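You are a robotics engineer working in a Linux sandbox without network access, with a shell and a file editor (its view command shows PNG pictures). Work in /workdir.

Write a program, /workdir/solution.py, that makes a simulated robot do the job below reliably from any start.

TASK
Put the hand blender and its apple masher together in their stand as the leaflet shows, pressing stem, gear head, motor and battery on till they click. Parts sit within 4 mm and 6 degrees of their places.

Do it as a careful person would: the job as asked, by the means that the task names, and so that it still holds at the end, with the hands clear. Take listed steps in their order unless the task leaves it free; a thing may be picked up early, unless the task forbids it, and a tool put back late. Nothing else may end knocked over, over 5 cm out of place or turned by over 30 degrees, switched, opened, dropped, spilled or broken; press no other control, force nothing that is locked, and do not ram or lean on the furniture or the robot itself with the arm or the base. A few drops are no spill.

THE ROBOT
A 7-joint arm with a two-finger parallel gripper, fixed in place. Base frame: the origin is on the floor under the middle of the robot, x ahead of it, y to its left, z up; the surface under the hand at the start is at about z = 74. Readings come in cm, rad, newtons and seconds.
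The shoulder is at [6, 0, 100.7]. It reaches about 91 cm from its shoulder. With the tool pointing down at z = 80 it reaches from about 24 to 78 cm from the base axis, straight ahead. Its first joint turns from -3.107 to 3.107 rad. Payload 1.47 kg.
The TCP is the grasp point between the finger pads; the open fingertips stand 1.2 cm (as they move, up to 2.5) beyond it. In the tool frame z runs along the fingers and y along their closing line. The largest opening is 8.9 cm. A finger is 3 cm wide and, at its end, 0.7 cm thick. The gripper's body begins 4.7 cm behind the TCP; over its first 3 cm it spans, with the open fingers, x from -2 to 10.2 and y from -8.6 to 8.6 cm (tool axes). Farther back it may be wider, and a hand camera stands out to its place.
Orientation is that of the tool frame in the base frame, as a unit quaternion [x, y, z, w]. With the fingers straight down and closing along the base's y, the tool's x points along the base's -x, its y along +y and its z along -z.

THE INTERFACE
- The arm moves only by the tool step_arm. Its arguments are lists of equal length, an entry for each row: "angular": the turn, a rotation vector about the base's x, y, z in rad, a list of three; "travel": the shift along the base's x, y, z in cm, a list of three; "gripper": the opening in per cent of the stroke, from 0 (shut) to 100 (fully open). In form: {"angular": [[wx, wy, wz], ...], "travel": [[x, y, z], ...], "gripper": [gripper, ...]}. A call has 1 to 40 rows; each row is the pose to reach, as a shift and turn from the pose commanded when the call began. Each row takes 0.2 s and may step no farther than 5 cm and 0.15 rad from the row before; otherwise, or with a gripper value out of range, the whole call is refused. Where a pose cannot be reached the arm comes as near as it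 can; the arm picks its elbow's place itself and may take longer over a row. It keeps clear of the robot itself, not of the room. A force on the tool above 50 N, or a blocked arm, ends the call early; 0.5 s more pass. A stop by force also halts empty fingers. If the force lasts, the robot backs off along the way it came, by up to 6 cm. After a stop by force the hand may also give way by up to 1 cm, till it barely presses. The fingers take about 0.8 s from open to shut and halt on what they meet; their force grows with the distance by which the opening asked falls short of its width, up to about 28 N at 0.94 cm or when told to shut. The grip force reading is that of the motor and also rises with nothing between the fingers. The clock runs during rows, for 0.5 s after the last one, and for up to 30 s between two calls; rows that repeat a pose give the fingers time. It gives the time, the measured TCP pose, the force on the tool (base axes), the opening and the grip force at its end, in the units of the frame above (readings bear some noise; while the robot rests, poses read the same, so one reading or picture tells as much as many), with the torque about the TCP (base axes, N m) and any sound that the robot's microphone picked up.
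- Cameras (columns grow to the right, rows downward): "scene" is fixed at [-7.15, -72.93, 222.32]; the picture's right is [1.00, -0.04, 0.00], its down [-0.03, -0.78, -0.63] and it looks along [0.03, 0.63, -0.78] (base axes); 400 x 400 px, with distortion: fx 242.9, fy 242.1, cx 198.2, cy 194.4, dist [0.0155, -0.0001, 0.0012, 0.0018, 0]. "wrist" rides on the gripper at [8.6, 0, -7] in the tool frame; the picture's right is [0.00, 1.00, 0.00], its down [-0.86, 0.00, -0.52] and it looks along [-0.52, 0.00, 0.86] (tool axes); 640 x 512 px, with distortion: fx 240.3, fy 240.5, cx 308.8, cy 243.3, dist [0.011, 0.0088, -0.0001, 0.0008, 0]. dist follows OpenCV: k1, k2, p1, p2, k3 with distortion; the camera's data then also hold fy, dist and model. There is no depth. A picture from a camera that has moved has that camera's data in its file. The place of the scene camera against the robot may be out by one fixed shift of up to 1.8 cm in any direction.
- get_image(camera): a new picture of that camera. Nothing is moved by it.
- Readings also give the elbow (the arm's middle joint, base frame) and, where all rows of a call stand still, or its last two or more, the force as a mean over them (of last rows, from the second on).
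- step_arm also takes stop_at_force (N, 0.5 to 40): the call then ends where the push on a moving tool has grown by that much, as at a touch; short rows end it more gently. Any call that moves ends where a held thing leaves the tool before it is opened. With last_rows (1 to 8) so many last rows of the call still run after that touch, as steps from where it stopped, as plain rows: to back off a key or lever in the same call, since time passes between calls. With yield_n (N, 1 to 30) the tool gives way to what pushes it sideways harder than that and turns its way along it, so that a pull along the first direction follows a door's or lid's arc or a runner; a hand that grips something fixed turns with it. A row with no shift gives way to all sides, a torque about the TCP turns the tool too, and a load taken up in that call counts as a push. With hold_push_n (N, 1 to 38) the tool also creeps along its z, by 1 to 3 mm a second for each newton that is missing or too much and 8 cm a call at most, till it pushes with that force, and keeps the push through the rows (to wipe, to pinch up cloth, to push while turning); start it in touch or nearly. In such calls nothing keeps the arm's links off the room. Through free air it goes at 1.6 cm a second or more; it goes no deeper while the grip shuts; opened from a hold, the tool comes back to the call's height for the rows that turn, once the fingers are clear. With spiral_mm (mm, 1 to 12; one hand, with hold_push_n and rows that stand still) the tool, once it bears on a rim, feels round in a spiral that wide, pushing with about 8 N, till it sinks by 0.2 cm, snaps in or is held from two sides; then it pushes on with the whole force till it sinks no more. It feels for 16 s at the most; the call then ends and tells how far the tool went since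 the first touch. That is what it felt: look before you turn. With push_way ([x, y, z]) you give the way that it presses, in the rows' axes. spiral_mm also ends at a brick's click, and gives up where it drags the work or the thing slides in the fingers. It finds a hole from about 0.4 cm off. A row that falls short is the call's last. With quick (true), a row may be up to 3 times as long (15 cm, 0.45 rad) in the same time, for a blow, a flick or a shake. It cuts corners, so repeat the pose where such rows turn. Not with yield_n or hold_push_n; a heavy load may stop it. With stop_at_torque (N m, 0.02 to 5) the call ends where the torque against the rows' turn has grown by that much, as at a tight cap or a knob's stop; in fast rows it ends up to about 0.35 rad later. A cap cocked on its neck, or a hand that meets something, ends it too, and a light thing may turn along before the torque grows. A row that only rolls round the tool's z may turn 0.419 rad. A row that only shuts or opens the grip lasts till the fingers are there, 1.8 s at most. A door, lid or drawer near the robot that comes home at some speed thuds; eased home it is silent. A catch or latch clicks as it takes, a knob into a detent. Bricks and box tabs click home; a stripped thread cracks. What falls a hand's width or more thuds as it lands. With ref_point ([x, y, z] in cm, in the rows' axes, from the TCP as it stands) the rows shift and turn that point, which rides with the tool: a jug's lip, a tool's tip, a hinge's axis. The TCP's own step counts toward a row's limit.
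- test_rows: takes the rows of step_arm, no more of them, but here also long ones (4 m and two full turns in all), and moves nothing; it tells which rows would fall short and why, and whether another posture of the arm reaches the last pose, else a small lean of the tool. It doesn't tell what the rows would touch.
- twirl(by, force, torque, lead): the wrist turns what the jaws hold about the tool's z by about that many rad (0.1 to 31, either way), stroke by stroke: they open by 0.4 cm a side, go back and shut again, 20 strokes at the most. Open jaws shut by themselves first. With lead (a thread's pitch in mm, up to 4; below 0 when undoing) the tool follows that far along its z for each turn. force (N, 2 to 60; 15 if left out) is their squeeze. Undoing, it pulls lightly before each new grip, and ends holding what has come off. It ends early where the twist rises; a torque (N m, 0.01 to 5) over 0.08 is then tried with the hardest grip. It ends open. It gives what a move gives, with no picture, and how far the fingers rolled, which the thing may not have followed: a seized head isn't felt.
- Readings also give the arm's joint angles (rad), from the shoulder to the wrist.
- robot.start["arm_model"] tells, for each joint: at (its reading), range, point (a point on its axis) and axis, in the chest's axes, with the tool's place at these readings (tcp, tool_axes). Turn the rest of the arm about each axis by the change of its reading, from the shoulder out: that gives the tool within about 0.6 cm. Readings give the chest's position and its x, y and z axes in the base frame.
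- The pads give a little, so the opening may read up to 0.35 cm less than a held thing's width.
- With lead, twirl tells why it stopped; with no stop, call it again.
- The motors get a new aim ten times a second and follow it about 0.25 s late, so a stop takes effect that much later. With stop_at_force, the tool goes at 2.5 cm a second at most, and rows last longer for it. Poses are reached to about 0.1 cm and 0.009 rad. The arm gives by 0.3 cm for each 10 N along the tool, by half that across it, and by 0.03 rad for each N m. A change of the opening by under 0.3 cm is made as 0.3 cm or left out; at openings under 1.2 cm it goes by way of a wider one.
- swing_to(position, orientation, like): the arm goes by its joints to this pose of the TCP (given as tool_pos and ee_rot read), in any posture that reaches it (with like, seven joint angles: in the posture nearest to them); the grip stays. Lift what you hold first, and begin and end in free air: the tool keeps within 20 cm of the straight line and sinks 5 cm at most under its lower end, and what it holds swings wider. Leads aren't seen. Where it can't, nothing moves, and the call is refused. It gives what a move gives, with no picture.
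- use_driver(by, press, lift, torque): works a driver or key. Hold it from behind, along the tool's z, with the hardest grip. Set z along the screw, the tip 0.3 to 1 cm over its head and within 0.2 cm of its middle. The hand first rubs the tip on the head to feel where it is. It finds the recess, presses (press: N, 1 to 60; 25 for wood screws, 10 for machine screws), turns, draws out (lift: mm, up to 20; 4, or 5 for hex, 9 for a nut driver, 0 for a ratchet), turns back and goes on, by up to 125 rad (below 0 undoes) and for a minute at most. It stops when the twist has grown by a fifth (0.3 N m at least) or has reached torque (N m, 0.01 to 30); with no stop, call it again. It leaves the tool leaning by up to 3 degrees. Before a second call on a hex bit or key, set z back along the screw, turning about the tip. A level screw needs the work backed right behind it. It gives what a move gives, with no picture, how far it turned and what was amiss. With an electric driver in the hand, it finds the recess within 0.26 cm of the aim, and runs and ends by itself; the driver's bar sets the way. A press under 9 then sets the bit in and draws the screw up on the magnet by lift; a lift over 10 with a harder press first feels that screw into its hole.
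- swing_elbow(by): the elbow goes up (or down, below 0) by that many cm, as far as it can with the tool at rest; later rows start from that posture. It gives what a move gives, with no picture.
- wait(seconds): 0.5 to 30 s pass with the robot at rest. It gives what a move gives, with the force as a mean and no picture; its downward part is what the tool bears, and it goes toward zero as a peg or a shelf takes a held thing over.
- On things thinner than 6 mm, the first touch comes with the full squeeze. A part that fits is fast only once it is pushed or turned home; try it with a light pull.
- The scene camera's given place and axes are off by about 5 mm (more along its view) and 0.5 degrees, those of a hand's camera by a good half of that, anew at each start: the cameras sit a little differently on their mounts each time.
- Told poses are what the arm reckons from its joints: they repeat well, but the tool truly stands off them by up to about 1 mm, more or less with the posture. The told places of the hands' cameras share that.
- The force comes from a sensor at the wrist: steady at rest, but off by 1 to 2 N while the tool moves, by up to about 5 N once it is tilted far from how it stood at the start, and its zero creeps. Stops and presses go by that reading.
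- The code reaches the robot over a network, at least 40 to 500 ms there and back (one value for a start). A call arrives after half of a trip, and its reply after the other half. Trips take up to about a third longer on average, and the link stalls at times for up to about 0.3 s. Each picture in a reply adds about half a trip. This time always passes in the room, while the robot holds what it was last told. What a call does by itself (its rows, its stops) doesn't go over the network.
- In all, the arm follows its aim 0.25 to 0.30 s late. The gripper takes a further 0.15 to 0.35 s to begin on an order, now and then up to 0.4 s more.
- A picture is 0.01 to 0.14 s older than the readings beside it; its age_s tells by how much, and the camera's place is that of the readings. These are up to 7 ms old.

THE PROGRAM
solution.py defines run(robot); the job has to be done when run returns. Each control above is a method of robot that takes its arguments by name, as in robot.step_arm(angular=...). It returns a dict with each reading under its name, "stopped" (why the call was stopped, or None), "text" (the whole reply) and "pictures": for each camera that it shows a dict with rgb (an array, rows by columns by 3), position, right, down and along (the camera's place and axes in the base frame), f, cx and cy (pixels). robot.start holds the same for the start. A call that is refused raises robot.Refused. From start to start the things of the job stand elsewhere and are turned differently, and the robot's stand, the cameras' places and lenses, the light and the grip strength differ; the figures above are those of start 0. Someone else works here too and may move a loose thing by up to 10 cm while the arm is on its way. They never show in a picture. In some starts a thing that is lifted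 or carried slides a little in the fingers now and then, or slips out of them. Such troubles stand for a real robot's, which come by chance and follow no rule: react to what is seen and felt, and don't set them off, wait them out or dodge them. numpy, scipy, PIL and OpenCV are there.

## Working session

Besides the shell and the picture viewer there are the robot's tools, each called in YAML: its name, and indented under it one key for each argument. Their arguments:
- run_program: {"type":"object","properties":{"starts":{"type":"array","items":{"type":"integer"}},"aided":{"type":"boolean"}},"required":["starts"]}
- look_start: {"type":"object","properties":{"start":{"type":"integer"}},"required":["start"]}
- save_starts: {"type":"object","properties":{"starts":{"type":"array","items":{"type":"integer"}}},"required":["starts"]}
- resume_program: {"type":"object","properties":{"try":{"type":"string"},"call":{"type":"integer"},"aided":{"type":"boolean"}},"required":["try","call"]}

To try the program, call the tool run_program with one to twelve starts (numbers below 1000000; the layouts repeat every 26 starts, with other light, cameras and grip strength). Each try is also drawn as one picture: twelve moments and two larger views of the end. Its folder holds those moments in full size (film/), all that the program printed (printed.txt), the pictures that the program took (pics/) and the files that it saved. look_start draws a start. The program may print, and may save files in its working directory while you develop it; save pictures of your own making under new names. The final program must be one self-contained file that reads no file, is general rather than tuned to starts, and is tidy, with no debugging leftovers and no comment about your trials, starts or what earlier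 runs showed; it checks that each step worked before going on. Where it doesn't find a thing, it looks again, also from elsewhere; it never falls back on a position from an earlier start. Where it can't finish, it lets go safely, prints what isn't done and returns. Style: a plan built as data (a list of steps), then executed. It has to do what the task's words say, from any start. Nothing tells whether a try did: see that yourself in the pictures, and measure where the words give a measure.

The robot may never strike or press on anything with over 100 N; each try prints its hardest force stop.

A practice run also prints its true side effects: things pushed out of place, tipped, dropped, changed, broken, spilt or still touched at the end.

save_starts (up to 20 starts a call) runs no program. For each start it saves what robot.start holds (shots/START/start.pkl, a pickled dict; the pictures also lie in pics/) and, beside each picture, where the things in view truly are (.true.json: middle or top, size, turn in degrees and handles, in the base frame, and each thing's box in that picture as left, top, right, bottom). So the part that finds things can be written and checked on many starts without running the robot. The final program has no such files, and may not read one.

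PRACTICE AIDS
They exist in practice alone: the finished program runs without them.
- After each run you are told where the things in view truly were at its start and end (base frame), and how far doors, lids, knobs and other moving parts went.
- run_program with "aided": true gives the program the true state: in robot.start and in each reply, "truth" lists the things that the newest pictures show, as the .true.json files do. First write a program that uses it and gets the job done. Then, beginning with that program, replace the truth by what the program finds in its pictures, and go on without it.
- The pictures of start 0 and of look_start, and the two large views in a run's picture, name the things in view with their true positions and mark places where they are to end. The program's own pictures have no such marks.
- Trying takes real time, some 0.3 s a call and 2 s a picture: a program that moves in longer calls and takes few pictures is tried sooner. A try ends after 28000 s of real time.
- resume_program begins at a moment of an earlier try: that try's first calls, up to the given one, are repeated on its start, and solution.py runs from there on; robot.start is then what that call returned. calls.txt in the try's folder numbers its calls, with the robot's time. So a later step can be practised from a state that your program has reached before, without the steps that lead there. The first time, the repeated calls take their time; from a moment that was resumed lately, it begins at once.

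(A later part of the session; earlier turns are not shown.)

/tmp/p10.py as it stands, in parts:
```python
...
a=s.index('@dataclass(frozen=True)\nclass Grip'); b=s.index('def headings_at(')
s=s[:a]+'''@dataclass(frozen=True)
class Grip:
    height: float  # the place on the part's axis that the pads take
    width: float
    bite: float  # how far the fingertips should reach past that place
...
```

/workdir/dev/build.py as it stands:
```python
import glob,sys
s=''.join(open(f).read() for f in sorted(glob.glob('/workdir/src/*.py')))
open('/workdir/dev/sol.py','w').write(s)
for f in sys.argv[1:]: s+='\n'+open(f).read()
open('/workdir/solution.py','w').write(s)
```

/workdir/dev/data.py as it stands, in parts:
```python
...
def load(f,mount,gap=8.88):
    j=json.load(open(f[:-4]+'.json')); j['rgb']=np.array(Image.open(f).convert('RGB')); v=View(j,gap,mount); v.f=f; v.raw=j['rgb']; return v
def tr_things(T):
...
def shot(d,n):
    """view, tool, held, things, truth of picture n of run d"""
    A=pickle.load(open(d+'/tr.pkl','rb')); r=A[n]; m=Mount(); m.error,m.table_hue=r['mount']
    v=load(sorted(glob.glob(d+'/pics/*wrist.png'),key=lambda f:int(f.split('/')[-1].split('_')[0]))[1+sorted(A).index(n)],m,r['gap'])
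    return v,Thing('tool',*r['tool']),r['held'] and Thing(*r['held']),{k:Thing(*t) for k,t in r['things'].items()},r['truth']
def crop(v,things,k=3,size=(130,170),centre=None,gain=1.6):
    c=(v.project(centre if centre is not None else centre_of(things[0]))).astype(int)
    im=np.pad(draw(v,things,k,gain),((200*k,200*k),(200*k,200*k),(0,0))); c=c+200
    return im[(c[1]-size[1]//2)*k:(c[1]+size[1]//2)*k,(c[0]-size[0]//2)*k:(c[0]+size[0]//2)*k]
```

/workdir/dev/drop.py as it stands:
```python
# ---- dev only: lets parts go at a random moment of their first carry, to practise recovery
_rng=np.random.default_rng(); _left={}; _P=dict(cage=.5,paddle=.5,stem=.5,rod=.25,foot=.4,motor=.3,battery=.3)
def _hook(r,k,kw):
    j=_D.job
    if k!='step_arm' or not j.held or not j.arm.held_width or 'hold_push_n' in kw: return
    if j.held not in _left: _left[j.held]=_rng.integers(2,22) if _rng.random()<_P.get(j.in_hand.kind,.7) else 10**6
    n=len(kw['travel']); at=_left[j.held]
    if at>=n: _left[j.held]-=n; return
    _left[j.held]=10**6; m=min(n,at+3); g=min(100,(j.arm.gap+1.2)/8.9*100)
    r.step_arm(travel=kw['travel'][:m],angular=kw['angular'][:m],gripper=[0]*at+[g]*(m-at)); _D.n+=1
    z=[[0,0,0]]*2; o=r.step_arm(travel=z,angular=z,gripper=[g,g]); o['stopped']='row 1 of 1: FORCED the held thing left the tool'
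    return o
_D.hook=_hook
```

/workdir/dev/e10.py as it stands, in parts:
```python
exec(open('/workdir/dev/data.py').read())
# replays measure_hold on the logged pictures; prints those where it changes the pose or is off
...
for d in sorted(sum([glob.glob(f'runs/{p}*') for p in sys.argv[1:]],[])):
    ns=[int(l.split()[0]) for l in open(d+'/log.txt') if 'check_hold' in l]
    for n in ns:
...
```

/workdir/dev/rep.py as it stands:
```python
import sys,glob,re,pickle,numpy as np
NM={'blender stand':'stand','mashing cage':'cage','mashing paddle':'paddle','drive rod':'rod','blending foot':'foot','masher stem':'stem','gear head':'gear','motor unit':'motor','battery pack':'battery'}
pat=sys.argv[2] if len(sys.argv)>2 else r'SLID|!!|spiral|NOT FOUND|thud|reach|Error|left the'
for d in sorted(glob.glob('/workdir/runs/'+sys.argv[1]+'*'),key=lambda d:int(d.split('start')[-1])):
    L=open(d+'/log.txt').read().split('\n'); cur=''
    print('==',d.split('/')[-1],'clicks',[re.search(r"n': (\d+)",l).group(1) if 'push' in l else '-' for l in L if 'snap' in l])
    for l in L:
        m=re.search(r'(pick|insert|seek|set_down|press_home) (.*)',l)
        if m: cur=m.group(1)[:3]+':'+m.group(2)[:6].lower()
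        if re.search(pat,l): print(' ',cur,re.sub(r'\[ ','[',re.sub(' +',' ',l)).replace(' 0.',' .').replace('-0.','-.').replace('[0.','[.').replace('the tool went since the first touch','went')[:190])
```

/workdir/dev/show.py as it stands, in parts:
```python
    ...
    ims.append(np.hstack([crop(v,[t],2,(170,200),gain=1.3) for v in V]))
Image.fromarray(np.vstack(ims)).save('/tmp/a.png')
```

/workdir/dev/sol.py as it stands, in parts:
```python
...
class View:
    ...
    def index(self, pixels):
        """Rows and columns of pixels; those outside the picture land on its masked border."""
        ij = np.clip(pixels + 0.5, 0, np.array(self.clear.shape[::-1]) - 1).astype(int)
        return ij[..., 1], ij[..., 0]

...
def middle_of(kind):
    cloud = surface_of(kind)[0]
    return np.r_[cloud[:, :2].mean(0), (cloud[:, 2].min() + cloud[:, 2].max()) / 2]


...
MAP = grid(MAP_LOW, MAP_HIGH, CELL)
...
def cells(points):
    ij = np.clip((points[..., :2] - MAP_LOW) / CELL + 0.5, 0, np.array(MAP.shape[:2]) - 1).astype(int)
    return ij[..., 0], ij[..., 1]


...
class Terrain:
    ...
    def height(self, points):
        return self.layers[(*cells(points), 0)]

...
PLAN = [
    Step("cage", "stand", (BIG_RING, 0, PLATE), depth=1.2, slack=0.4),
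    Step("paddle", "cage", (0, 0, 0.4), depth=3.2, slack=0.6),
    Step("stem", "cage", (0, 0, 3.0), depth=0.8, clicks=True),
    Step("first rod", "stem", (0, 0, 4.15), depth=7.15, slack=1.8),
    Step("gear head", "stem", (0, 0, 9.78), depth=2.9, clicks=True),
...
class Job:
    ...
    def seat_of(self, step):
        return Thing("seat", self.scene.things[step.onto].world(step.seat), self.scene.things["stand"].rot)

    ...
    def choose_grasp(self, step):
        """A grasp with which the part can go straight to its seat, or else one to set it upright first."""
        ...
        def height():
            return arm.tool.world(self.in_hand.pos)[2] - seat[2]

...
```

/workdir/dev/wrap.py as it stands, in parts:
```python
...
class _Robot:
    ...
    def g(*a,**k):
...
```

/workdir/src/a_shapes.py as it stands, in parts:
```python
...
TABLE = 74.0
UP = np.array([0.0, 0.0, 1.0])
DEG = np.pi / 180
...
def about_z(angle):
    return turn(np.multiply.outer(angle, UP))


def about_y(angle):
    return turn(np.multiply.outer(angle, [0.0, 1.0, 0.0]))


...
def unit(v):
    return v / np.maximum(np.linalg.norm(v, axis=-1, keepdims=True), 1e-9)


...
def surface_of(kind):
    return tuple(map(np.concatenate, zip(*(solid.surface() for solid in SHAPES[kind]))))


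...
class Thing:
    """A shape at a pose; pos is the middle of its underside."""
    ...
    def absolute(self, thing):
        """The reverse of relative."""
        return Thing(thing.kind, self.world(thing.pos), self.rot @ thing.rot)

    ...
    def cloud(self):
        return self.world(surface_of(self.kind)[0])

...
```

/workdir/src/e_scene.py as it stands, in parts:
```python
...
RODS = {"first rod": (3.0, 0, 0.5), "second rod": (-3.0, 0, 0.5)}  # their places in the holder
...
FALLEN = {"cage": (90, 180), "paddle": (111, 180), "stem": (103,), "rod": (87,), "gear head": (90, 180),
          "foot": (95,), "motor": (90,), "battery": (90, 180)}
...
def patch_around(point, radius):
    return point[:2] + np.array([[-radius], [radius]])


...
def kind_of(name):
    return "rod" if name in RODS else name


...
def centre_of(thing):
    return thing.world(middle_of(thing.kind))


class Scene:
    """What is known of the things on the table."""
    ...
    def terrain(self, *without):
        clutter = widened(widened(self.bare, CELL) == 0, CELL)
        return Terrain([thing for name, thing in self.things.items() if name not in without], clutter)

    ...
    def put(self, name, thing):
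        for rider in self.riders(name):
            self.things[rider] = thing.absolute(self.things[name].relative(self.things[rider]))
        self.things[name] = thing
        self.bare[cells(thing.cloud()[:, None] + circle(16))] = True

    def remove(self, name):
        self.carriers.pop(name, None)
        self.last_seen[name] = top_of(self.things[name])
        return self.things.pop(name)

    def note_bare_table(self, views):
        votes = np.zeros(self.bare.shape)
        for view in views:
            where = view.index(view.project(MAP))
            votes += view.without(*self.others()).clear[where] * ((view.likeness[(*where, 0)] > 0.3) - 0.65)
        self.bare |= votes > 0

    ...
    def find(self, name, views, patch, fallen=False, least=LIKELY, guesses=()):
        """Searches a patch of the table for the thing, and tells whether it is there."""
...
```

run_program:
  starts: [10,1,2,6,7,12,15,24]
  aided: true

```text
start 10: the program ran to its end; ended at 374 s after 176 calls; force stops 0; side effects: none; picture: runs/019_start10/film.png
truly, at the start (base frame, cm): blender stand middle [48.3, 4.4, 75.9], turned -16.0 degrees; mashing cage middle [57.2, -23.5, 75.8], turned 149.0 degrees; mashing paddle middle [44.6, 19.3, 75.7], turned -167.0 degrees; drive rod middle [42.2, -18.1, 78.7], turned 75.0 degrees; blending foot middle [58.8, -10.9, 81.0], turned 170.0 degrees; drive rod middle [40.6, -23.9, 78.7], turned 75.0 degrees; masher stem middle [65.1, -36.5, 79.6], turned 149.0 degrees; gear head middle [65.7, 3.3, 76.6], turned -15.0 degrees; motor unit middle [69.7, -5.8, 80.0], turned 134.0 degrees; battery pack middle [67.2, -18.0, 76.3], turned 89.0 degrees; screw band middle [50.5, 28.3, 75.0], turned 90.0 degrees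; screw band middle [41.8, 28.9, 75.0], turned 90.0 degrees; screw band middle [59.2, 28.9, 75.0], turned 90.0 degrees; rod holder middle [41.4, -21.0, 75.6], turned -105.0 degrees; screw band middle [67.9, 28.3, 75.0], turned 90.0 degrees; glass lid middle [44.1, 38.3, 75.4], turned 90.0 degrees
truly, at the end (base frame, cm): blender stand middle [48.3, 4.4, 75.9], turned -16.0 degrees; mashing cage middle [43.5, 5.8, 77.2], turned 146.0 degrees; blending foot middle [53.9, 2.8, 82.4], turned 164.0 degrees; masher stem middle [43.5, 5.8, 84.1], turned 125.0 degrees; gear head middle [43.5, 5.8, 90.7], turned -22.0 degrees; motor unit middle [53.9, 2.8, 93.9], turned -15.0 degrees; battery pack middle [53.9, 2.8, 101.1], turned 82.0 degrees; rod holder middle [41.4, -21.0, 75.6], turned -105.0 degrees
stem: it slipped out of the fingers
The blender and the masher are assembled.
calls 176 t 374.0

start 1: the program ran to its end; ended at 498 s after 221 calls; force stops 0; side effects: none; picture: runs/019_start1/film.png
truly, at the start (base frame, cm): blender stand middle [48.4, -3.2, 75.9], turned -85.0 degrees; mashing cage middle [48.1, -21.1, 75.8], turned 99.0 degrees; mashing paddle middle [34.3, 11.1, 75.7], turned 151.0 degrees; drive rod middle [37.2, -11.9, 78.7], turned 75.0 degrees; blending foot middle [63.3, 25.2, 81.0], turned -82.0 degrees; drive rod middle [35.7, -17.7, 78.7], turned 75.0 degrees; masher stem middle [60.7, -22.3, 79.6], turned -11.0 degrees; gear head middle [51.5, 17.4, 76.6], turned 98.0 degrees; motor unit middle [43.7, 22.1, 80.0], turned 79.0 degrees; battery pack middle [41.1, -34.0, 76.3], turned 84.0 degrees; rod holder middle [36.4, -14.8, 75.6], turned -105.0 degrees
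truly, at the end (base frame, cm): blender stand middle [48.4, -3.3, 75.9], turned -85.0 degrees; mashing cage middle [48.1, 1.9, 77.2], turned 111.0 degrees; blending foot middle [48.9, -9.1, 82.4], turned -97.0 degrees; masher stem middle [48.1, 1.9, 84.1], turned 13.0 degrees; gear head middle [48.1, 1.9, 90.7], turned 108.0 degrees; motor unit middle [48.9, -9.1, 93.9], turned -80.0 degrees; battery pack middle [48.9, -9.1, 101.1], turned 98.0 degrees; rod holder middle [36.4, -14.8, 75.6], turned -105.0 degrees
cage: it slipped out of the fingers
stem: it slipped out of the fingers
The blender and the masher are assembled.
calls 221 t 497.9

start 2: the program ran to its end; ended at 350 s after 159 calls; force stops 0; side effects: none; picture: runs/019_start2/film.png
truly, at the start (base frame, cm): blender stand middle [53.9, -6.2, 75.9], turned -78.0 degrees; mashing cage middle [48.1, -26.8, 75.8], turned 38.0 degrees; mashing paddle middle [48.1, 21.7, 75.7], turned 109.0 degrees; drive rod middle [39.0, -11.1, 78.7], turned 89.0 degrees; blending foot middle [66.2, 4.2, 81.0], turned 176.0 degrees; drive rod middle [38.8, -17.1, 78.7], turned 89.0 degrees; masher stem middle [62.5, -32.0, 79.6], turned -21.0 degrees; gear head middle [34.4, 5.0, 76.6], turned -117.0 degrees; motor unit middle [50.7, 12.3, 80.0], turned -89.0 degrees; battery pack middle [37.1, -26.0, 76.3], turned -33.0 degrees; rod holder middle [38.9, -14.1, 75.6], turned -91.0 degrees
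truly, at the end (base frame, cm): blender stand middle [53.9, -6.2, 75.9], turned -78.0 degrees; mashing cage middle [53.0, -1.0, 77.2], turned 55.0 degrees; blending foot middle [55.1, -11.8, 82.4], turned 141.0 degrees; masher stem middle [53.0, -1.0, 84.1], turned -17.0 degrees; gear head middle [53.0, -1.0, 90.7], turned -122.0 degrees; motor unit middle [55.1, -11.8, 93.9], turned -76.0 degrees; battery pack middle [55.1, -11.8, 101.1], turned -31.0 degrees; rod holder middle [38.8, -14.1, 75.6], turned -92.0 degrees
The blender and the masher are assembled.
calls 159 t 349.7

start 6: the program ran to its end; ended at 382 s after 169 calls; force stops 0; side effects: none; picture: runs/019_start6/film.png
truly, at the start (base frame, cm): blender stand middle [59.5, 9.7, 75.9], turned -85.0 degrees; mashing cage middle [54.9, -12.2, 75.8], turned -66.0 degrees; mashing paddle middle [50.0, 28.0, 75.7], turned -125.0 degrees; drive rod middle [45.0, 9.2, 78.7], turned 114.0 degrees; blending foot middle [72.5, 22.5, 81.0], turned 95.0 degrees; drive rod middle [47.5, 3.8, 78.7], turned 114.0 degrees; masher stem middle [72.9, -8.7, 79.6], turned 124.0 degrees; gear head middle [72.5, 14.2, 76.6], turned -21.0 degrees; motor unit middle [51.0, 39.7, 80.0], turned 168.0 degrees; battery pack middle [74.5, 5.9, 76.3], turned -20.0 degrees; rod holder middle [46.3, 6.5, 75.6], turned -66.0 degrees
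truly, at the end (base frame, cm): blender stand middle [59.5, 9.7, 75.9], turned -85.0 degrees; mashing cage middle [59.2, 15.0, 77.2], turned -69.0 degrees; blending foot middle [60.0, 3.8, 82.4], turned 57.0 degrees; masher stem middle [59.2, 15.0, 84.1], turned 125.0 degrees; gear head middle [59.2, 15.0, 90.7], turned -10.0 degrees; motor unit middle [60.0, 3.8, 93.9], turned -84.0 degrees; battery pack middle [60.0, 3.8, 101.1], turned -22.0 degrees; rod holder middle [46.2, 6.5, 75.6], turned -66.0 degrees
The blender and the masher are assembled.
calls 169 t 382.4

start 7: the program ran to its end; ended at 362 s after 163 calls; force stops 0; side effects: none; picture: runs/019_start7/film.png
truly, at the start (base frame, cm): blender stand middle [64.2, 8.1, 75.9], turned 158.0 degrees; mashing cage middle [48.2, -10.0, 75.8], turned -163.0 degrees; mashing paddle middle [48.5, 29.9, 75.7], turned -69.0 degrees; drive rod middle [44.3, 10.7, 78.7], turned 81.0 degrees; blending foot middle [43.6, 40.4, 81.0], turned 85.0 degrees; drive rod middle [43.4, 4.8, 78.7], turned 81.0 degrees; masher stem middle [72.9, -9.4, 79.6], turned 52.0 degrees; gear head middle [43.8, 18.7, 76.6], turned -81.0 degrees; motor unit middle [71.0, 24.5, 80.0], turned -52.0 degrees; battery pack middle [62.1, -15.1, 76.3], turned 58.0 degrees; rod holder middle [43.8, 7.7, 75.6], turned -99.0 degrees
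truly, at the end (base frame, cm): blender stand middle [64.2, 8.1, 75.9], turned 158.0 degrees; mashing cage middle [69.2, 6.1, 77.2], turned -151.0 degrees; blending foot middle [58.9, 10.4, 82.4], turned 155.0 degrees; masher stem middle [69.2, 6.1, 84.1], turned 54.0 degrees; gear head middle [69.1, 6.1, 90.7], turned -84.0 degrees; motor unit middle [58.9, 10.4, 93.9], turned 160.0 degrees; battery pack middle [58.9, 10.4, 101.1], turned 59.0 degrees; rod holder middle [43.8, 7.7, 75.6], turned -99.0 degrees
The blender and the masher are assembled.
calls 163 t 361.6

start 12: the program ran to its end; ended at 434 s after 181 calls; force stops 0; side effects: none; picture: runs/019_start12/film.png
truly, at the start (base frame, cm): blender stand middle [59.9, 5.2, 75.9], turned -98.0 degrees; mashing cage middle [55.2, -18.2, 75.8], turned 16.0 degrees; mashing paddle middle [62.6, 28.8, 75.7], turned 14.0 degrees; drive rod middle [40.0, -2.6, 78.7], turned 102.0 degrees; blending foot middle [45.7, 30.5, 81.0], turned -52.0 degrees; drive rod middle [41.2, -8.5, 78.7], turned 102.0 degrees; masher stem middle [68.8, -23.5, 79.6], turned 160.0 degrees; gear head middle [42.4, 8.7, 76.6], turned -157.0 degrees; motor unit middle [40.2, 18.0, 80.0], turned -105.0 degrees; battery pack middle [45.5, -18.3, 76.3], turned -96.0 degrees; screw band middle [41.8, 43.9, 75.0], turned 90.0 degrees; screw band middle [50.5, 43.3, 75.0], turned 90.0 degrees; glass lid middle [44.1, 53.3, 75.4], turned 90.0 degrees
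truly, at the end (base frame, cm): blender stand middle [59.9, 5.2, 75.9], turned -98.0 degrees; mashing cage middle [60.8, 10.4, 77.2], turned 23.0 degrees; blending foot middle [59.0, -0.5, 82.4], turned -161.0 degrees; masher stem middle [60.8, 10.4, 84.1], turned 157.0 degrees; gear head middle [60.8, 10.4, 90.7], turned -155.0 degrees; motor unit middle [59.0, -0.5, 93.9], turned -99.0 degrees; battery pack middle [59.1, -0.5, 101.1], turned -100.0 degrees; rod holder middle [40.6, -5.5, 75.6], turned -78.0 degrees
foot: it slipped out of the fingers
The blender and the masher are assembled.
calls 181 t 434.2

start 15: the program ran to its end; ended at 355 s after 169 calls; force stops 0; side effects: none; picture: runs/019_start15/film.png
truly, at the start (base frame, cm): blender stand middle [56.1, -1.0, 75.9], turned -153.0 degrees; mashing cage middle [50.5, -23.3, 75.8], turned 163.0 degrees; mashing paddle middle [48.1, 22.4, 75.7], turned 22.0 degrees; drive rod middle [38.2, 1.6, 78.7], turned 69.0 degrees; blending foot middle [61.8, 27.9, 81.0], turned -157.0 degrees; drive rod middle [36.1, -4.0, 78.7], turned 69.0 degrees; masher stem middle [63.1, -24.1, 79.6], turned 158.0 degrees; gear head middle [58.1, 18.4, 76.6], turned 120.0 degrees; motor unit middle [38.0, 16.7, 80.0], turned -168.0 degrees; battery pack middle [41.0, -23.5, 76.3], turned -173.0 degrees; screw band middle [45.5, 38.3, 75.0], turned 90.0 degrees; screw band middle [36.8, 38.9, 75.0], turned 90.0 degrees; rod holder middle [37.2, -1.2, 75.6], turned -111.0 degrees; screw band middle [54.2, 38.9, 75.0], turned 90.0 degrees; glass lid middle [39.1, 48.3, 75.4], turned 90.0 degrees; glass lid middle [46.9, 48.3, 75.4], turned 90.0 degrees
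truly, at the end (base frame, cm): blender stand middle [56.1, -1.0, 75.9], turned -153.0 degrees; mashing cage middle [60.9, 1.5, 77.2], turned -171.0 degrees; blending foot middle [50.9, -3.6, 82.4], turned 178.0 degrees; masher stem middle [60.9, 1.5, 84.1], turned 164.0 degrees; gear head middle [60.9, 1.5, 90.7], turned 117.0 degrees; motor unit middle [50.9, -3.6, 93.9], turned -155.0 degrees; battery pack middle [50.9, -3.6, 101.1], turned -166.0 degrees; rod holder middle [37.2, -1.2, 75.6], turned -111.0 degrees
The blender and the masher are assembled.
calls 169 t 354.6

start 24: the program ran to its end; ended at 370 s after 160 calls; force stops 0; side effects: none; picture: runs/019_start24/film.png
truly, at the start (base frame, cm): blender stand middle [59.8, 1.1, 75.9], turned -101.0 degrees; mashing cage middle [58.9, -19.7, 75.8], turned 85.0 degrees; mashing paddle middle [47.9, 19.5, 75.7], turned -116.0 degrees; drive rod middle [46.9, -2.1, 78.7], turned 66.0 degrees; blending foot middle [64.6, 18.6, 81.0], turned 35.0 degrees; drive rod middle [44.5, -7.6, 78.7], turned 66.0 degrees; masher stem middle [71.6, -19.7, 79.6], turned 36.0 degrees; gear head middle [77.0, 14.4, 76.6], turned 69.0 degrees; motor unit middle [61.0, 29.0, 80.0], turned -25.0 degrees; battery pack middle [48.8, -18.1, 76.3], turned -113.0 degrees; rod holder middle [45.7, -4.9, 75.6], turned -114.0 degrees
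truly, at the end (base frame, cm): blender stand middle [59.8, 1.1, 75.9], turned -101.0 degrees; mashing cage middle [61.0, 6.2, 77.2], turned 79.0 degrees; blending foot middle [58.6, -4.5, 82.4], turned -25.0 degrees; masher stem middle [61.0, 6.2, 84.1], turned 41.0 degrees; gear head middle [61.0, 6.2, 90.7], turned 135.0 degrees; motor unit middle [58.6, -4.5, 93.9], turned -103.0 degrees; battery pack middle [58.6, -4.5, 101.1], turned -112.0 degrees; rod holder middle [45.7, -4.9, 75.6], turned -114.0 degrees
The blender and the masher are assembled.
calls 160 t 370.4
```

```bash
cd /workdir && mkdir -p dev/snap && cp -r src dev/snap/src019 && python3 dev/ins.py 019 | grep -v "seat q"; python3 dev/rep.py 019 'SLID|UNSURE.*x|spiral|NOT FOUND|reach|Error' | cut -c1-170; python3 dev/build.py dev/wrap.py dev/drop.py
```

```text
CAGE .0x3 .3 .1x2 -.0 .9>-.1 
PADDLE -.0x2 .0x5 -.1 
STEM .1>-.0>-.1! .1>.0>-.9!x2 .1>-.0!x2 .1>-.0>-1.1! .3>.2>-.7! .1>.0>-.6! 
FIRST ROD .5x2 .7 .6x4 .4 
GEAR HEAD 1.1>.5>-.6! 1.1>-.0!x3 1.2>.1! 1.1>.0! .9>-.0! .9>-.1! 
FOOT -.1x3 -.0 .1x2 .0 2.4>2.4s-.0 
SECOND ROD .6x2 .4 .5x4 .7 
MOTOR .3>.2>.1! .2>.1>.0!x2 .1>.1>-.1!x2 .1>.1>.0! .1>-.0>-.2! .2>.1>-.0! 
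BATTERY .8>.1! .7>.1! .7>-.0!x3 .7>-.1! 1.1>.1! .8>-.0! 
== 019_start1 clicks ['28', '28', '28', '18']
  ins:stem 113 272.6 check_hold SLID q .80 [-.16 -.04 10.18] 1.0 | fit q .81 d [. -. -.01] 1.1 | err [.03 .01 -.01] tilt 1.2/1 
== 019_start2 clicks ['28', '18', '28', '18']
== 019_start6 clicks ['28', '18', '28', '18']
== 019_start7 clicks ['28', '18', '28', '18']
  ins:foot 110 254.3 . step_ {'hold_push_n': 8, 'spiral_mm': 3} [59.04, 10.52, 87.94] F [.0, -.7, .1] gap 3.97 row 10: it sank and bears again, or is held from {'went': [
== 019_start10 clicks ['28', '18', '28', '18']
== 019_start12 clicks ['18', '18', '28', '18']
== 019_start15 clicks ['28', '18', '28', '18']
== 019_start24 clicks ['18', '18', '28', '18']
```

run_program:
  starts: [20,21,22,23,16,17]
  aided: true

```text
start 20: the program ran to its end; ended at 2944 s after 1049 calls; force stops 0; side effects: none; picture: runs/020_start20/film.png
truly, at the start (base frame, cm): blender stand middle [65.2, -0.4, 75.9], turned -90.0 degrees; mashing cage middle [49.7, -8.2, 75.8], turned 84.0 degrees; mashing paddle middle [42.5, 3.5, 75.7], turned 132.0 degrees; drive rod middle [53.1, 7.2, 78.7], turned 91.0 degrees; blending foot middle [71.7, 28.2, 81.0], turned -172.0 degrees; drive rod middle [53.2, 1.2, 78.7], turned 91.0 degrees; masher stem middle [70.9, -23.1, 79.6], turned 179.0 degrees; gear head middle [68.5, 19.5, 76.6], turned -13.0 degrees; motor unit middle [51.5, 21.9, 80.0], turned -158.0 degrees; battery pack middle [40.4, -15.9, 76.3], turned 56.0 degrees; rod holder middle [53.2, 4.2, 75.6], turned -89.0 degrees
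truly, at the end (base frame, cm): blender stand middle [65.2, -0.4, 75.9], turned -90.0 degrees; mashing cage middle [65.4, 4.8, 77.2], turned 141.0 degrees; blending foot middle [65.2, -6.1, 82.4], turned -161.0 degrees; masher stem middle [65.4, 4.8, 84.1], turned -176.0 degrees; gear head middle [65.4, 4.8, 90.7], turned -12.0 degrees; motor unit middle [65.2, -6.1, 93.9], turned -92.0 degrees; battery pack middle [16.4, -9.3, 7.0], turned 112.0 degrees
cage: it slipped out of the fingers
first rod: it slipped out of the fingers
gear head: the fingers did not close on it
gear head: it slipped out of the fingers
foot: it slipped out of the fingers
motor: it slipped out of the fingers
battery: it slipped out of the fingers
battery: the hand cannot get at it
battery: the battery is nowhere to be seen
battery: the battery is nowhere to be seen
battery: the battery is nowhere to be seen
battery: the battery is nowhere to be seen
battery: the battery is nowhere to be seen
battery: the battery is nowhere to be seen
battery: the battery is nowhere to be seen
battery: the battery is nowhere to be seen
battery: the battery is nowhere to be seen
battery: the battery is nowhere to be seen
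battery: the battery is nowhere to be seen
battery: the battery is nowhere to be seen
battery: the battery is nowhere to be seen
battery: the battery is nowhere to be seen
battery: the battery is nowhere to be seen
battery: the battery is nowhere to be seen
battery: the battery is not where it was
battery: the battery is nowhere to be seen
battery: the battery is nowhere to be seen
battery: the battery is not where it was
battery: the battery is nowhere to be seen
battery: the battery is nowhere to be seen
battery: the battery is nowhere to be seen
The battery could not be put in its place.
Not done: battery onto motor
calls 1049 t 2944.3

start 21: the program ran to its end; ended at 2392 s after 795 calls; force stops 0; side effects: none; picture: runs/020_start21/film.png
truly, at the start (base frame, cm): blender stand middle [51.8, -10.3, 75.9], turned -97.0 degrees; mashing cage middle [39.6, -30.1, 75.8], turned 170.0 degrees; mashing paddle middle [38.4, -4.2, 75.7], turned 92.0 degrees; drive rod middle [40.2, -11.5, 78.7], turned 60.0 degrees; blending foot middle [61.0, 13.0, 81.0], turned -79.0 degrees; drive rod middle [37.1, -16.6, 78.7], turned 60.0 degrees; masher stem middle [61.9, -29.2, 79.6], turned -11.0 degrees; gear head middle [65.1, -2.9, 76.6], turned -171.0 degrees; motor unit middle [52.1, 17.8, 80.0], turned -45.0 degrees; battery pack middle [64.3, -14.9, 76.3], turned 136.0 degrees; rod holder middle [38.6, -14.1, 75.6], turned -120.0 degrees; leaflet middle [81.3, -14.2, 87.3], turned -92.0 degrees; screw band middle [45.5, 28.3, 75.0], turned 90.0 degrees; screw band middle [54.2, 28.9, 75.0], turned 90.0 degrees; screw band middle [36.8, 28.9, 75.0], turned 90.0 degrees
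truly, at the end (base frame, cm): blender stand middle [51.8, -10.3, 75.9], turned -97.0 degrees; mashing cage middle [52.5, -5.2, 77.2], turned 171.0 degrees; drive rod middle [52.5, -5.3, 86.8], turned 63.0 degrees; blending foot middle [61.0, 13.0, 81.0], turned -79.0 degrees; drive rod middle [37.1, -16.7, 78.7], turned 61.0 degrees; masher stem middle [52.5, -5.2, 84.1], turned -10.0 degrees; gear head middle [65.1, -2.9, 76.6], turned -171.0 degrees; motor unit middle [52.1, 17.8, 80.0], turned -45.0 degrees; battery pack middle [64.3, -14.9, 76.3], turned 136.0 degrees; rod holder middle [38.6, -14.0, 75.6], turned -119.0 degrees
cage: it slipped out of the fingers
first rod: it slipped out of the fingers
first rod: the first rod is nowhere to be seen
first rod: the first rod is nowhere to be seen
first rod: the hand cannot get at it
first rod: the first rod is nowhere to be seen
first rod: the first rod is nowhere to be seen
first rod: the first rod is nowhere to be seen
first rod: the hand cannot get at it
first rod: the first rod is nowhere to be seen
first rod: the first rod is nowhere to be seen
first rod: the first rod is nowhere to be seen
first rod: the hand cannot get at it
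first rod: the first rod is nowhere to be seen
first rod: the first rod is nowhere to be seen
first rod: the first rod is nowhere to be seen
first rod: the first rod is nowhere to be seen
first rod: the first rod is nowhere to be seen
first rod: the first rod is nowhere to be seen
first rod: the first rod is nowhere to be seen
first rod: the first rod is nowhere to be seen
first rod: the first rod is nowhere to be seen
first rod: the hand cannot get at it
first rod: the first rod is nowhere to be seen
The first rod could not be put in its place.
Not done: first rod onto stem, gear head onto stem, foot onto stand, second rod onto foot, motor onto foot, battery onto motor
calls 795 t 2392.2

start 22: the program ran to its end; ended at 763 s after 315 calls; force stops 0; side effects: none; picture: runs/020_start22/film.png
truly, at the start (base frame, cm): blender stand middle [48.1, -0.1, 75.9], turned -8.0 degrees; mashing cage middle [62.4, -33.5, 75.8], turned 138.0 degrees; mashing paddle middle [58.4, 15.1, 75.7], turned 84.0 degrees; drive rod middle [32.3, -6.7, 78.7], turned 89.0 degrees; blending foot middle [47.2, 17.6, 81.0], turned -178.0 degrees; drive rod middle [32.3, -12.7, 78.7], turned 89.0 degrees; masher stem middle [50.6, -22.9, 79.6], turned 4.0 degrees; gear head middle [38.1, 14.0, 76.6], turned -146.0 degrees; motor unit middle [30.8, 0.8, 80.0], turned 59.0 degrees; battery pack middle [38.6, -25.1, 76.3], turned 84.0 degrees; screw band middle [49.2, 33.9, 75.0], turned 90.0 degrees; screw band middle [40.5, 33.3, 75.0], turned 90.0 degrees; screw band middle [57.9, 33.3, 75.0], turned 90.0 degrees; screw band middle [31.8, 33.9, 75.0], turned 90.0 degrees; glass lid middle [49.7, 43.3, 75.4], turned 90.0 degrees; glass lid middle [41.9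, 43.3, 75.4], turned 90.0 degrees
truly, at the end (base frame, cm): blender stand middle [48.1, -0.1, 75.9], turned -8.0 degrees; mashing cage middle [43.1, 0.6, 77.2], turned 150.0 degrees; drive rod middle [48.9, 7.4, 75.4], turned -130.0 degrees; blending foot middle [47.3, 17.6, 81.0], turned -178.0 degrees; drive rod middle [32.2, -12.7, 78.7], turned 90.0 degrees; masher stem middle [43.1, 0.6, 84.1], turned -161.0 degrees; gear head middle [38.1, 14.0, 76.6], turned -146.0 degrees; motor unit middle [30.8, 0.8, 80.0], turned 59.0 degrees; battery pack middle [38.6, -25.1, 76.3], turned 84.0 degrees; rod holder middle [32.3, -9.7, 75.6], turned -90.0 degrees
cage: it slipped out of the fingers
stem: it slipped out of the fingers
first rod: it slipped out of the fingers
first rod: the hand cannot get at it
first rod: the hand cannot get at it
first rod: the hand cannot get at it
first rod: the hand cannot get at it
first rod: the hand cannot get at it
first rod: the hand cannot get at it
first rod: the hand cannot get at it
first rod: the hand cannot get at it
first rod: the hand cannot get at it
first rod: the hand cannot get at it
first rod: the hand cannot get at it
first rod: the hand cannot get at it
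first rod: the hand cannot get at it
The first rod could not be put in its place.
Not done: first rod onto stem, gear head onto stem, foot onto stand, second rod onto foot, motor onto foot, battery onto motor
calls 315 t 763.2

start 23: the program ran to its end; ended at 834 s after 333 calls; force stops 0; side effects: none; picture: runs/020_start23/film.png
truly, at the start (base frame, cm): blender stand middle [63.7, -13.2, 75.9], turned -94.0 degrees; mashing cage middle [51.1, -36.0, 75.8], turned -72.0 degrees; mashing paddle middle [75.8, -10.7, 75.7], turned 6.0 degrees; drive rod middle [48.9, -12.1, 78.7], turned 71.0 degrees; blending foot middle [68.5, 11.7, 81.0], turned 28.0 degrees; drive rod middle [46.9, -17.8, 78.7], turned 71.0 degrees; masher stem middle [80.0, -36.3, 79.6], turned -132.0 degrees; gear head middle [50.6, -2.0, 76.6], turned 154.0 degrees; motor unit middle [58.9, 5.7, 80.0], turned 163.0 degrees; battery pack middle [49.0, -26.3, 76.3], turned -107.0 degrees; rod holder middle [47.9, -14.9, 75.6], turned -109.0 degrees
truly, at the end (base frame, cm): blender stand middle [63.7, -13.2, 75.9], turned -94.0 degrees; mashing cage middle [64.1, -8.1, 77.2], turned -108.0 degrees; drive rod middle [61.5, 4.7, 74.6], turned -17.0 degrees; blending foot middle [68.6, 11.8, 81.0], turned 28.0 degrees; drive rod middle [46.9, -17.8, 78.7], turned 71.0 degrees; masher stem middle [64.1, -8.1, 84.1], turned 49.0 degrees; gear head middle [50.6, -2.0, 76.6], turned 154.0 degrees; motor unit middle [58.9, 5.7, 80.0], turned 163.0 degrees; battery pack middle [49.0, -26.3, 76.3], turned -107.0 degrees; rod holder middle [47.9, -14.9, 75.6], turned -109.0 degrees
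cage: it slipped out of the fingers
stem: it slipped out of the fingers
first rod: it slipped out of the fingers
first rod: the hand cannot get at it
first rod: the hand cannot get at it
first rod: the hand cannot get at it
first rod: the hand cannot get at it
first rod: the hand cannot get at it
first rod: the hand cannot get at it
first rod: the hand cannot get at it
first rod: the hand cannot get at it
first rod: the hand cannot get at it
first rod: the hand cannot get at it
first rod: the hand cannot get at it
first rod: the hand cannot get at it
first rod: the hand cannot get at it
The first rod could not be put in its place.
Not done: first rod onto stem, gear head onto stem, foot onto stand, second rod onto foot, motor onto foot, battery onto motor
calls 333 t 833.5

start 16: the program ran to its end; ended at 1321 s after 471 calls; force stops 0; side effects: none; picture: runs/020_start16/film.png
truly, at the start (base frame, cm): blender stand middle [55.8, 6.2, 75.9], turned -52.0 degrees; mashing cage middle [43.4, -11.6, 75.8], turned 87.0 degrees; mashing paddle middle [38.3, 15.1, 75.7], turned -21.0 degrees; drive rod middle [35.1, 1.5, 78.7], turned 86.0 degrees; blending foot middle [59.9, 24.0, 81.0], turned -31.0 degrees; drive rod middle [34.7, -4.5, 78.7], turned 86.0 degrees; masher stem middle [62.1, -17.6, 79.6], turned -106.0 degrees; gear head middle [57.9, 33.8, 76.6], turned 123.0 degrees; motor unit middle [35.5, 25.7, 80.0], turned 31.0 degrees; battery pack middle [40.3, -21.5, 76.3], turned -71.0 degrees; rod holder middle [34.9, -1.5, 75.6], turned -94.0 degrees; screw band middle [36.8, 43.9, 75.0], turned 90.0 degrees; screw band middle [45.5, 43.3, 75.0], turned 90.0 degrees
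truly, at the end (base frame, cm): blender stand middle [55.8, 6.2, 75.9], turned -52.0 degrees; mashing cage middle [52.6, 10.4, 77.2], turned 59.0 degrees; drive rod middle [52.1, 16.5, 75.7], turned -62.0 degrees; blending foot middle [59.9, 24.0, 81.0], turned -31.0 degrees; drive rod middle [34.3, -4.5, 78.7], turned 84.0 degrees; masher stem middle [52.6, 10.4, 84.1], turned 131.0 degrees; gear head middle [57.9, 33.8, 76.6], turned 123.0 degrees; motor unit middle [35.5, 25.7, 80.0], turned 31.0 degrees; battery pack middle [40.3, -21.5, 76.3], turned -71.0 degrees; rod holder middle [34.6, -1.5, 75.6], turned -96.0 degrees
cage: it slipped out of the fingers
paddle: it slipped out of the fingers
paddle: it slipped out of the fingers
paddle: the fingers touched something on their way down
paddle: the fingers did not close on it
paddle: the fingers did not close on it
stem: it slipped out of the fingers
stem: it slipped out of the fingers
first rod: it slipped out of the fingers
first rod: the hand cannot get at it
first rod: the hand cannot get at it
first rod: the hand cannot get at it
first rod: the hand cannot get at it
first rod: the hand cannot get at it
first rod: the hand cannot get at it
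first rod: the hand cannot get at it
first rod: the hand cannot get at it
first rod: the hand cannot get at it
first rod: the hand cannot get at it
first rod: the hand cannot get at it
first rod: the hand cannot get at it
first rod: the hand cannot get at it
The first rod could not be put in its place.
Not done: first rod onto stem, gear head onto stem, foot onto stand, second rod onto foot, motor onto foot, battery onto motor
calls 471 t 1320.9

start 17: the program ran to its end; ended at 1094 s after 456 calls; force stops 0; side effects: none; picture: runs/020_start17/film.png
truly, at the start (base frame, cm): blender stand middle [44.2, -12.7, 75.9], turned -100.0 degrees; mashing cage middle [44.0, 8.9, 75.8], turned -94.0 degrees; mashing paddle middle [36.0, 20.5, 75.7], turned -49.0 degrees; drive rod middle [32.5, -9.8, 78.7], turned 86.0 degrees; blending foot middle [46.3, 22.5, 81.0], turned -91.0 degrees; drive rod middle [32.2, -15.8, 78.7], turned 86.0 degrees; masher stem middle [46.4, -31.4, 79.6], turned 115.0 degrees; gear head middle [57.0, 7.7, 76.6], turned 152.0 degrees; motor unit middle [57.2, -2.2, 80.0], turned -76.0 degrees; battery pack middle [56.2, -12.3, 76.3], turned -115.0 degrees; rod holder middle [32.4, -12.8, 75.6], turned -94.0 degrees; leaflet middle [74.1, -8.1, 87.3], turned -84.0 degrees; screw band middle [40.5, 33.3, 75.0], turned 90.0 degrees
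truly, at the end (base frame, cm): blender stand middle [44.2, -12.7, 75.9], turned -100.0 degrees; mashing cage middle [45.2, -7.7, 77.2], turned -92.0 degrees; blending foot middle [43.2, -18.4, 82.4], turned -156.0 degrees; drive rod middle [38.4, -10.8, 74.6], turned 175.0 degrees; masher stem middle [45.2, -7.7, 84.1], turned 116.0 degrees; gear head middle [45.2, -7.7, 90.7], turned -143.0 degrees; motor unit middle [57.2, -2.2, 80.0], turned -76.0 degrees; battery pack middle [56.2, -12.3, 76.3], turned -115.0 degrees; rod holder middle [32.2, -12.8, 75.6], turned -94.0 degrees
gear head: it slipped out of the fingers
gear head: it has moved
gear head: it has moved
gear head: the gear head is not where it was
foot: it slipped out of the fingers
second rod: it slipped out of the fingers
second rod: the hand cannot get at it
second rod: the hand cannot get at it
second rod: the hand cannot get at it
second rod: the hand cannot get at it
second rod: the hand cannot get at it
second rod: the hand cannot get at it
second rod: the hand cannot get at it
second rod: the hand cannot get at it
second rod: the hand cannot get at it
second rod: the hand cannot get at it
second rod: the hand cannot get at it
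second rod: the hand cannot get at it
second rod: the hand cannot get at it
The second rod could not be put in its place.
Not done: second rod onto foot, motor onto foot, battery onto motor
calls 456 t 1094.2
```

```bash
cd /workdir; grep -c FORCED runs/020*/log.txt; grep "left the tool" runs/020*/log.txt | grep -v "the held thing left the tool *$" | cut -c1-150 | head; head -2 dev/drop.py; cat > /tmp/v.py <<'E'
exec(open('/workdir/dev/data.py').read())
ims=[];C=[]
for s,name in ((22,'first rod'),(23,'first rod'),(16,'first rod'),(17,'second rod')):
    d=f'runs/020_start{s}'; A=pickle.load(open(d+'/tr.pkl','rb')); K=sorted(A)
    n=[int(l.split()[0]) for l in open(d+'/log.txt') if 'find '+name+' v3' in l][1]
    S=[shot(d,k) for k in K[K.index(n)-2:K.index(n)+1]]; V=[x[0] for x in S]
    sc=Scene(); sc.things=S[-1][3]; sc.find(name,V,patch_around(centre_of(sc.things[name]),10),True); t=sc.things[name]; print(s,t.pos,t.rot[:,2])
    C.append((s,name,{k:(x.kind,x.pos,x.rot) for k,x in sc.things.items()}))
    ims.append(np.vstack([crop(v,[t],1,(300,300),gain=1.3) for v in V[:2]]))
Image.fromarray(np.hstack(ims)).save('/tmp/a.png'); pickle.dump(C,open('/tmp/cases.pkl','wb'))
E
python3 /tmp/v.py; ls shots | head -30
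```

```text
runs/020_start16/log.txt:4
runs/020_start17/log.txt:3
runs/020_start20/log.txt:6
runs/020_start21/log.txt:2
runs/020_start22/log.txt:3
runs/020_start23/log.txt:3
runs/020_start16/log.txt:100  258.4  . step_ {} [46.84, 28.63, 81.16] F [-0.2, -1.1, -0.8] gap 0.0 row 20: the held thing left the tool; the command 
runs/020_start16/log.txt:235  640.8  . step_ {} [54.49, -15.68, 81.19] F [-1.3, -1.1, 2.6] gap 0.0 row 13: the held thing left the tool; the command 
runs/020_start20/log.txt: 95  196.1   . step_ {} [65.4, 4.84, 100.91] F [-0.2, -0.1, 0.0] gap 2.65  FORCED the held thing left the tool {'heard': 'thu
runs/020_start20/log.txt:324  711.4   . step_ {} [57.81, -10.28, 106.1] F [-0.3, 0.5, -0.1] gap 5.96  FORCED the held thing left the tool {'heard': 't
runs/020_start23/log.txt:160  381.8   . step_ {} [64.19, -8.02, 99.83] F [0.1, -0.1, 0.9] gap 2.53  FORCED the held thing left the tool {'heard': 'thu
# ---- dev only: lets parts go at a random moment of their first carry, to practise recovery
_rng=np.random.default_rng(); _left={}; _P=dict(cage=.5,paddle=.5,stem=.5,rod=.25,foot=.4,motor=.3,battery=.3)
22 [46.903 11.052 74.53 ] [ 0.5   -0.837  0.22 ]
23 [62.587  8.945 74.385] [-0.253 -0.966  0.05 ]
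16 [48.371 14.412 74.818] [0.868 0.483 0.114]
17 [ 37.466 -14.99   74.013] [0.162 0.983 0.086]
0
1
10
11
12
13
14
15
16
17
18
19
2
20
21
22
23
24
25
3
4
5
6
7
8
9
```

View /tmp/a.png

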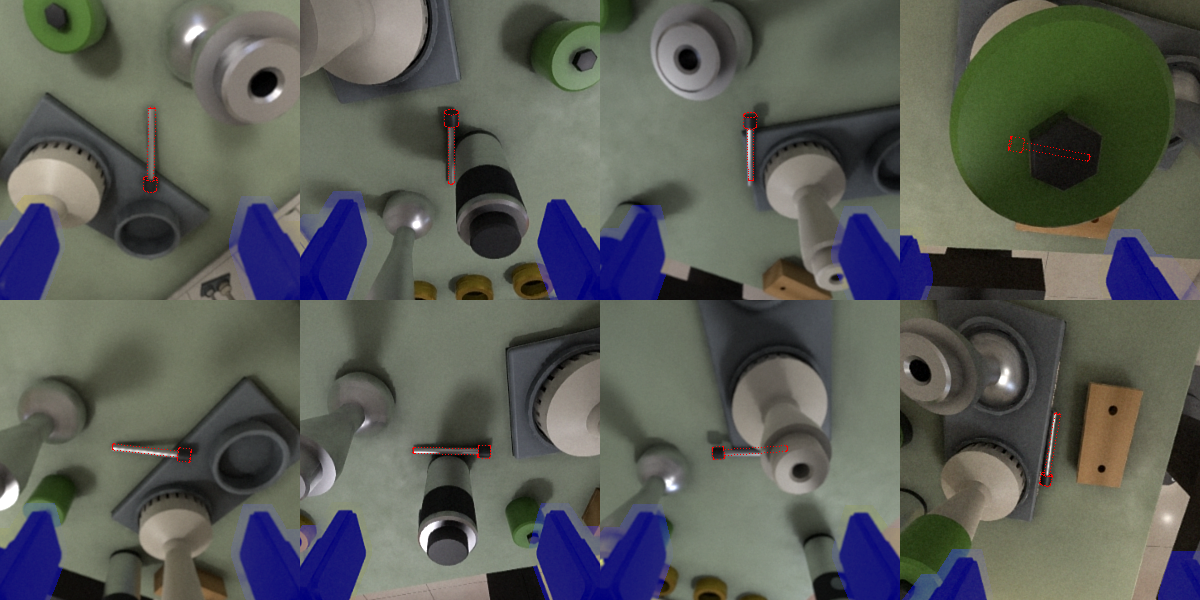

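```bash
cd /workdir && ls shots/0/pics; cat > dev/mc.py <<'E'
exec(open('/workdir/dev/data.py').read())
import collections
class R: pass
def case(seed,names=None):
    rng=np.random.default_rng(seed); s=seed%26; r=R(); r.start=pickle.load(open(f'shots/{s}/start.pkl','rb')); job=Job(r); sc=job.scene
    T=[]
    for f in glob.glob(f'shots/{s}/pics/*.true.json'):
        j=json.load(open(f)); T+=j if isinstance(j,list) else j['things']
    th={t.kind:t for t in tr_things(T) if t.kind!='rod'}
    if len(th)<10: return
    lf=th['leaflet'].pos; sc.bare[:]=(MAP[...,0]>min(t.pos[0] for t in th.values())-6)&(MAP[...,1]>min(t.pos[1] for t in th.values())-7)&(MAP[...,1]<max(t.pos[1] for t in th.values())+8)
    for k,t in th.items(): sc.put(k,t)
    for name, place in RODS.items(): sc.things[name]=th['holder'].absolute(Thing('rod',np.array(place))); sc.carriers[name]='holder'
    step=rng.choice([s for s in PLAN if not names or s.part in names])
    for p in PLAN[:PLAN.index(step)]:
        sc.things[p.part]=Thing(kind_of(p.part),job.seat_of(p).pos); job.done.append(p.part); sc.carriers[p.part]='stand'
    a=sc.remove(step.part).pos; b=job.seat_of(step).pos; kind=kind_of(step.part); ter=sc.terrain()
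    rot=about_z(rng.uniform(0,7))@about_y(FALLEN[kind][0]*DEG)
    def at(xy):
        t=Thing(kind,np.r_[xy-(rot@middle_of(kind))[:2],TABLE-(surface_of(kind)[0]@rot[2]).min()],rot); c=t.cloud()
        return t if (c[:,2]>ter.height(c)-.02).all() and sc.bare[cells(c)].all() else None
    for _ in range(200):
        xy=(a+(b-a)*rng.random())[:2]+rng.normal(size=2)*3
        if at(xy): break
    else: return
    side=unit(np.cross(rot[:,2],UP))[:2]*rng.choice([-1,1])*.2
    for _ in range(rng.integers(0,50)):
        if not at(xy+side): break
        xy=xy+side
    sc.put(step.part,at(xy)); job.button_known=True
    return job,step
if __name__=='__main__':
    C=collections.defaultdict(collections.Counter); bad=[]; t0=time.time()
    for seed in range(int(sys.argv[1]),int(sys.argv[2])):
        c=case(seed)
        if not c: continue
        job,step=c
        try: g=job.choose_grasp(step); r='none' if not g else 'seat' if g.for_seat else 'firm' if g.grip.firm else 'weak'
        except Trouble: r='none'
        C[kind_of(step.part)][r]+=1
        if r=='none': bad.append(seed)
    for k,v in sorted(C.items()): print(k,dict(v))
    print(bad,time.time()-t0)
E
export OMP_NUM_THREADS=1; (python3 dev/mc.py 0 130 > /tmp/o1 2>&1 & python3 dev/mc.py 130 260 > /tmp/o2 2>&1; wait); cat /tmp/o1 /tmp/o2
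```

```text
000_scene.json
000_scene.png
000_scene.true.json
000_wrist.json
000_wrist.png
000_wrist.true.json
battery {'none': 1, 'firm': 3}
cage {'firm': 3}
foot {'weak': 1, 'firm': 1}
gear head {'none': 3, 'firm': 1}
motor {'firm': 1}
paddle {'firm': 2}
rod {'weak': 1, 'seat': 1}
stem {'firm': 1, 'weak': 1}
[43, 45, 92, 95] 57.77311968803406
cage {'firm': 2}
foot {'firm': 1}
gear head {'firm': 2}
motor {'firm': 3}
paddle {'none': 1}
rod {'none': 2, 'firm': 1, 'seat': 2, 'weak': 1}
stem {'firm': 3, 'weak': 2}
[151, 177, 255] 44.87259602546692
```

```bash
cd /workdir && cat > /tmp/v.py <<'E'
exec(open('/workdir/dev/data.py').read())
L={}
for d in sorted(glob.glob('runs/01[5-9]*')+glob.glob('runs/020*'))[::-1]:
    s=int(d.split('start')[-1])%26
    if s in L: continue
    A=pickle.load(open(d+'/tr.pkl','rb')); K=sorted(A)
    if len(K)<10 or 'first rod' not in A[K[9]]['things']: continue
    S=[shot(d,k) for k in K[:10]]; V=[x[0] for x in S[:9]]
    for v in V: v.mount=S[9][0].mount
    sc=Scene()
    for k,t in S[9][3].items(): sc.put(k,t)
    sc.note_bare_table(V); L[s]=(A[K[9]]['things'],sc.bare)
print(sorted(L)); pickle.dump(L,open('dev/layouts.pkl','wb'))
E
python3 /tmp/v.py; python3 - <<'E'
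s=open('/workdir/dev/mc.py').read()
a=s.index("    T=[]\n"); b=s.index("    step=rng")
s=s[:a]+"""    if s not in L: return
    sc.things={k:Thing(*t) for k,t in L[s][0].items()}; sc.bare=L[s][1].copy(); sc.carriers={n:'holder' for n in RODS}
"""+s[b:]
s=s.replace("class R: pass","class R: pass\nL=pickle.load(open('dev/layouts.pkl','rb'))")
open('/workdir/dev/mc.py','w').write(s)
E
export OMP_NUM_THREADS=1; (python3 dev/mc.py 0 90 > /tmp/o1 2>&1 & python3 dev/mc.py 90 180 > /tmp/o2 2>&1; wait); paste /tmp/o1 /tmp/o2
```

```text
[0, 1, 2, 3, 4, 5, 6, 7, 8, 9, 10, 11, 12, 13, 14, 15, 16, 17, 18, 19, 20, 21, 22, 23, 24, 25]
battery {'firm': 13, 'none': 2}	battery {'firm': 9}
cage {'firm': 13}	cage {'firm': 8, 'none': 1}
foot {'firm': 8, 'weak': 2}	foot {'firm': 6, 'weak': 2}
gear head {'none': 5, 'firm': 8}	gear head {'none': 5, 'firm': 12}
motor {'firm': 11}	motor {'firm': 10}
paddle {'none': 1, 'firm': 6}	paddle {'firm': 5}
rod {'firm': 3, 'none': 5, 'weak': 4, 'seat': 6}	rod {'seat': 7, 'none': 6, 'weak': 6, 'firm': 2}
stem {'firm': 3}	stem {'firm': 9, 'weak': 1, 'none': 1}
[1, 5, 6, 11, 18, 22, 24, 43, 45, 64, 68, 83, 85] 221.45553970336914	[92, 95, 98, 102, 128, 133, 135, 141, 153, 157, 162, 172, 176] 216.94985365867615
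```

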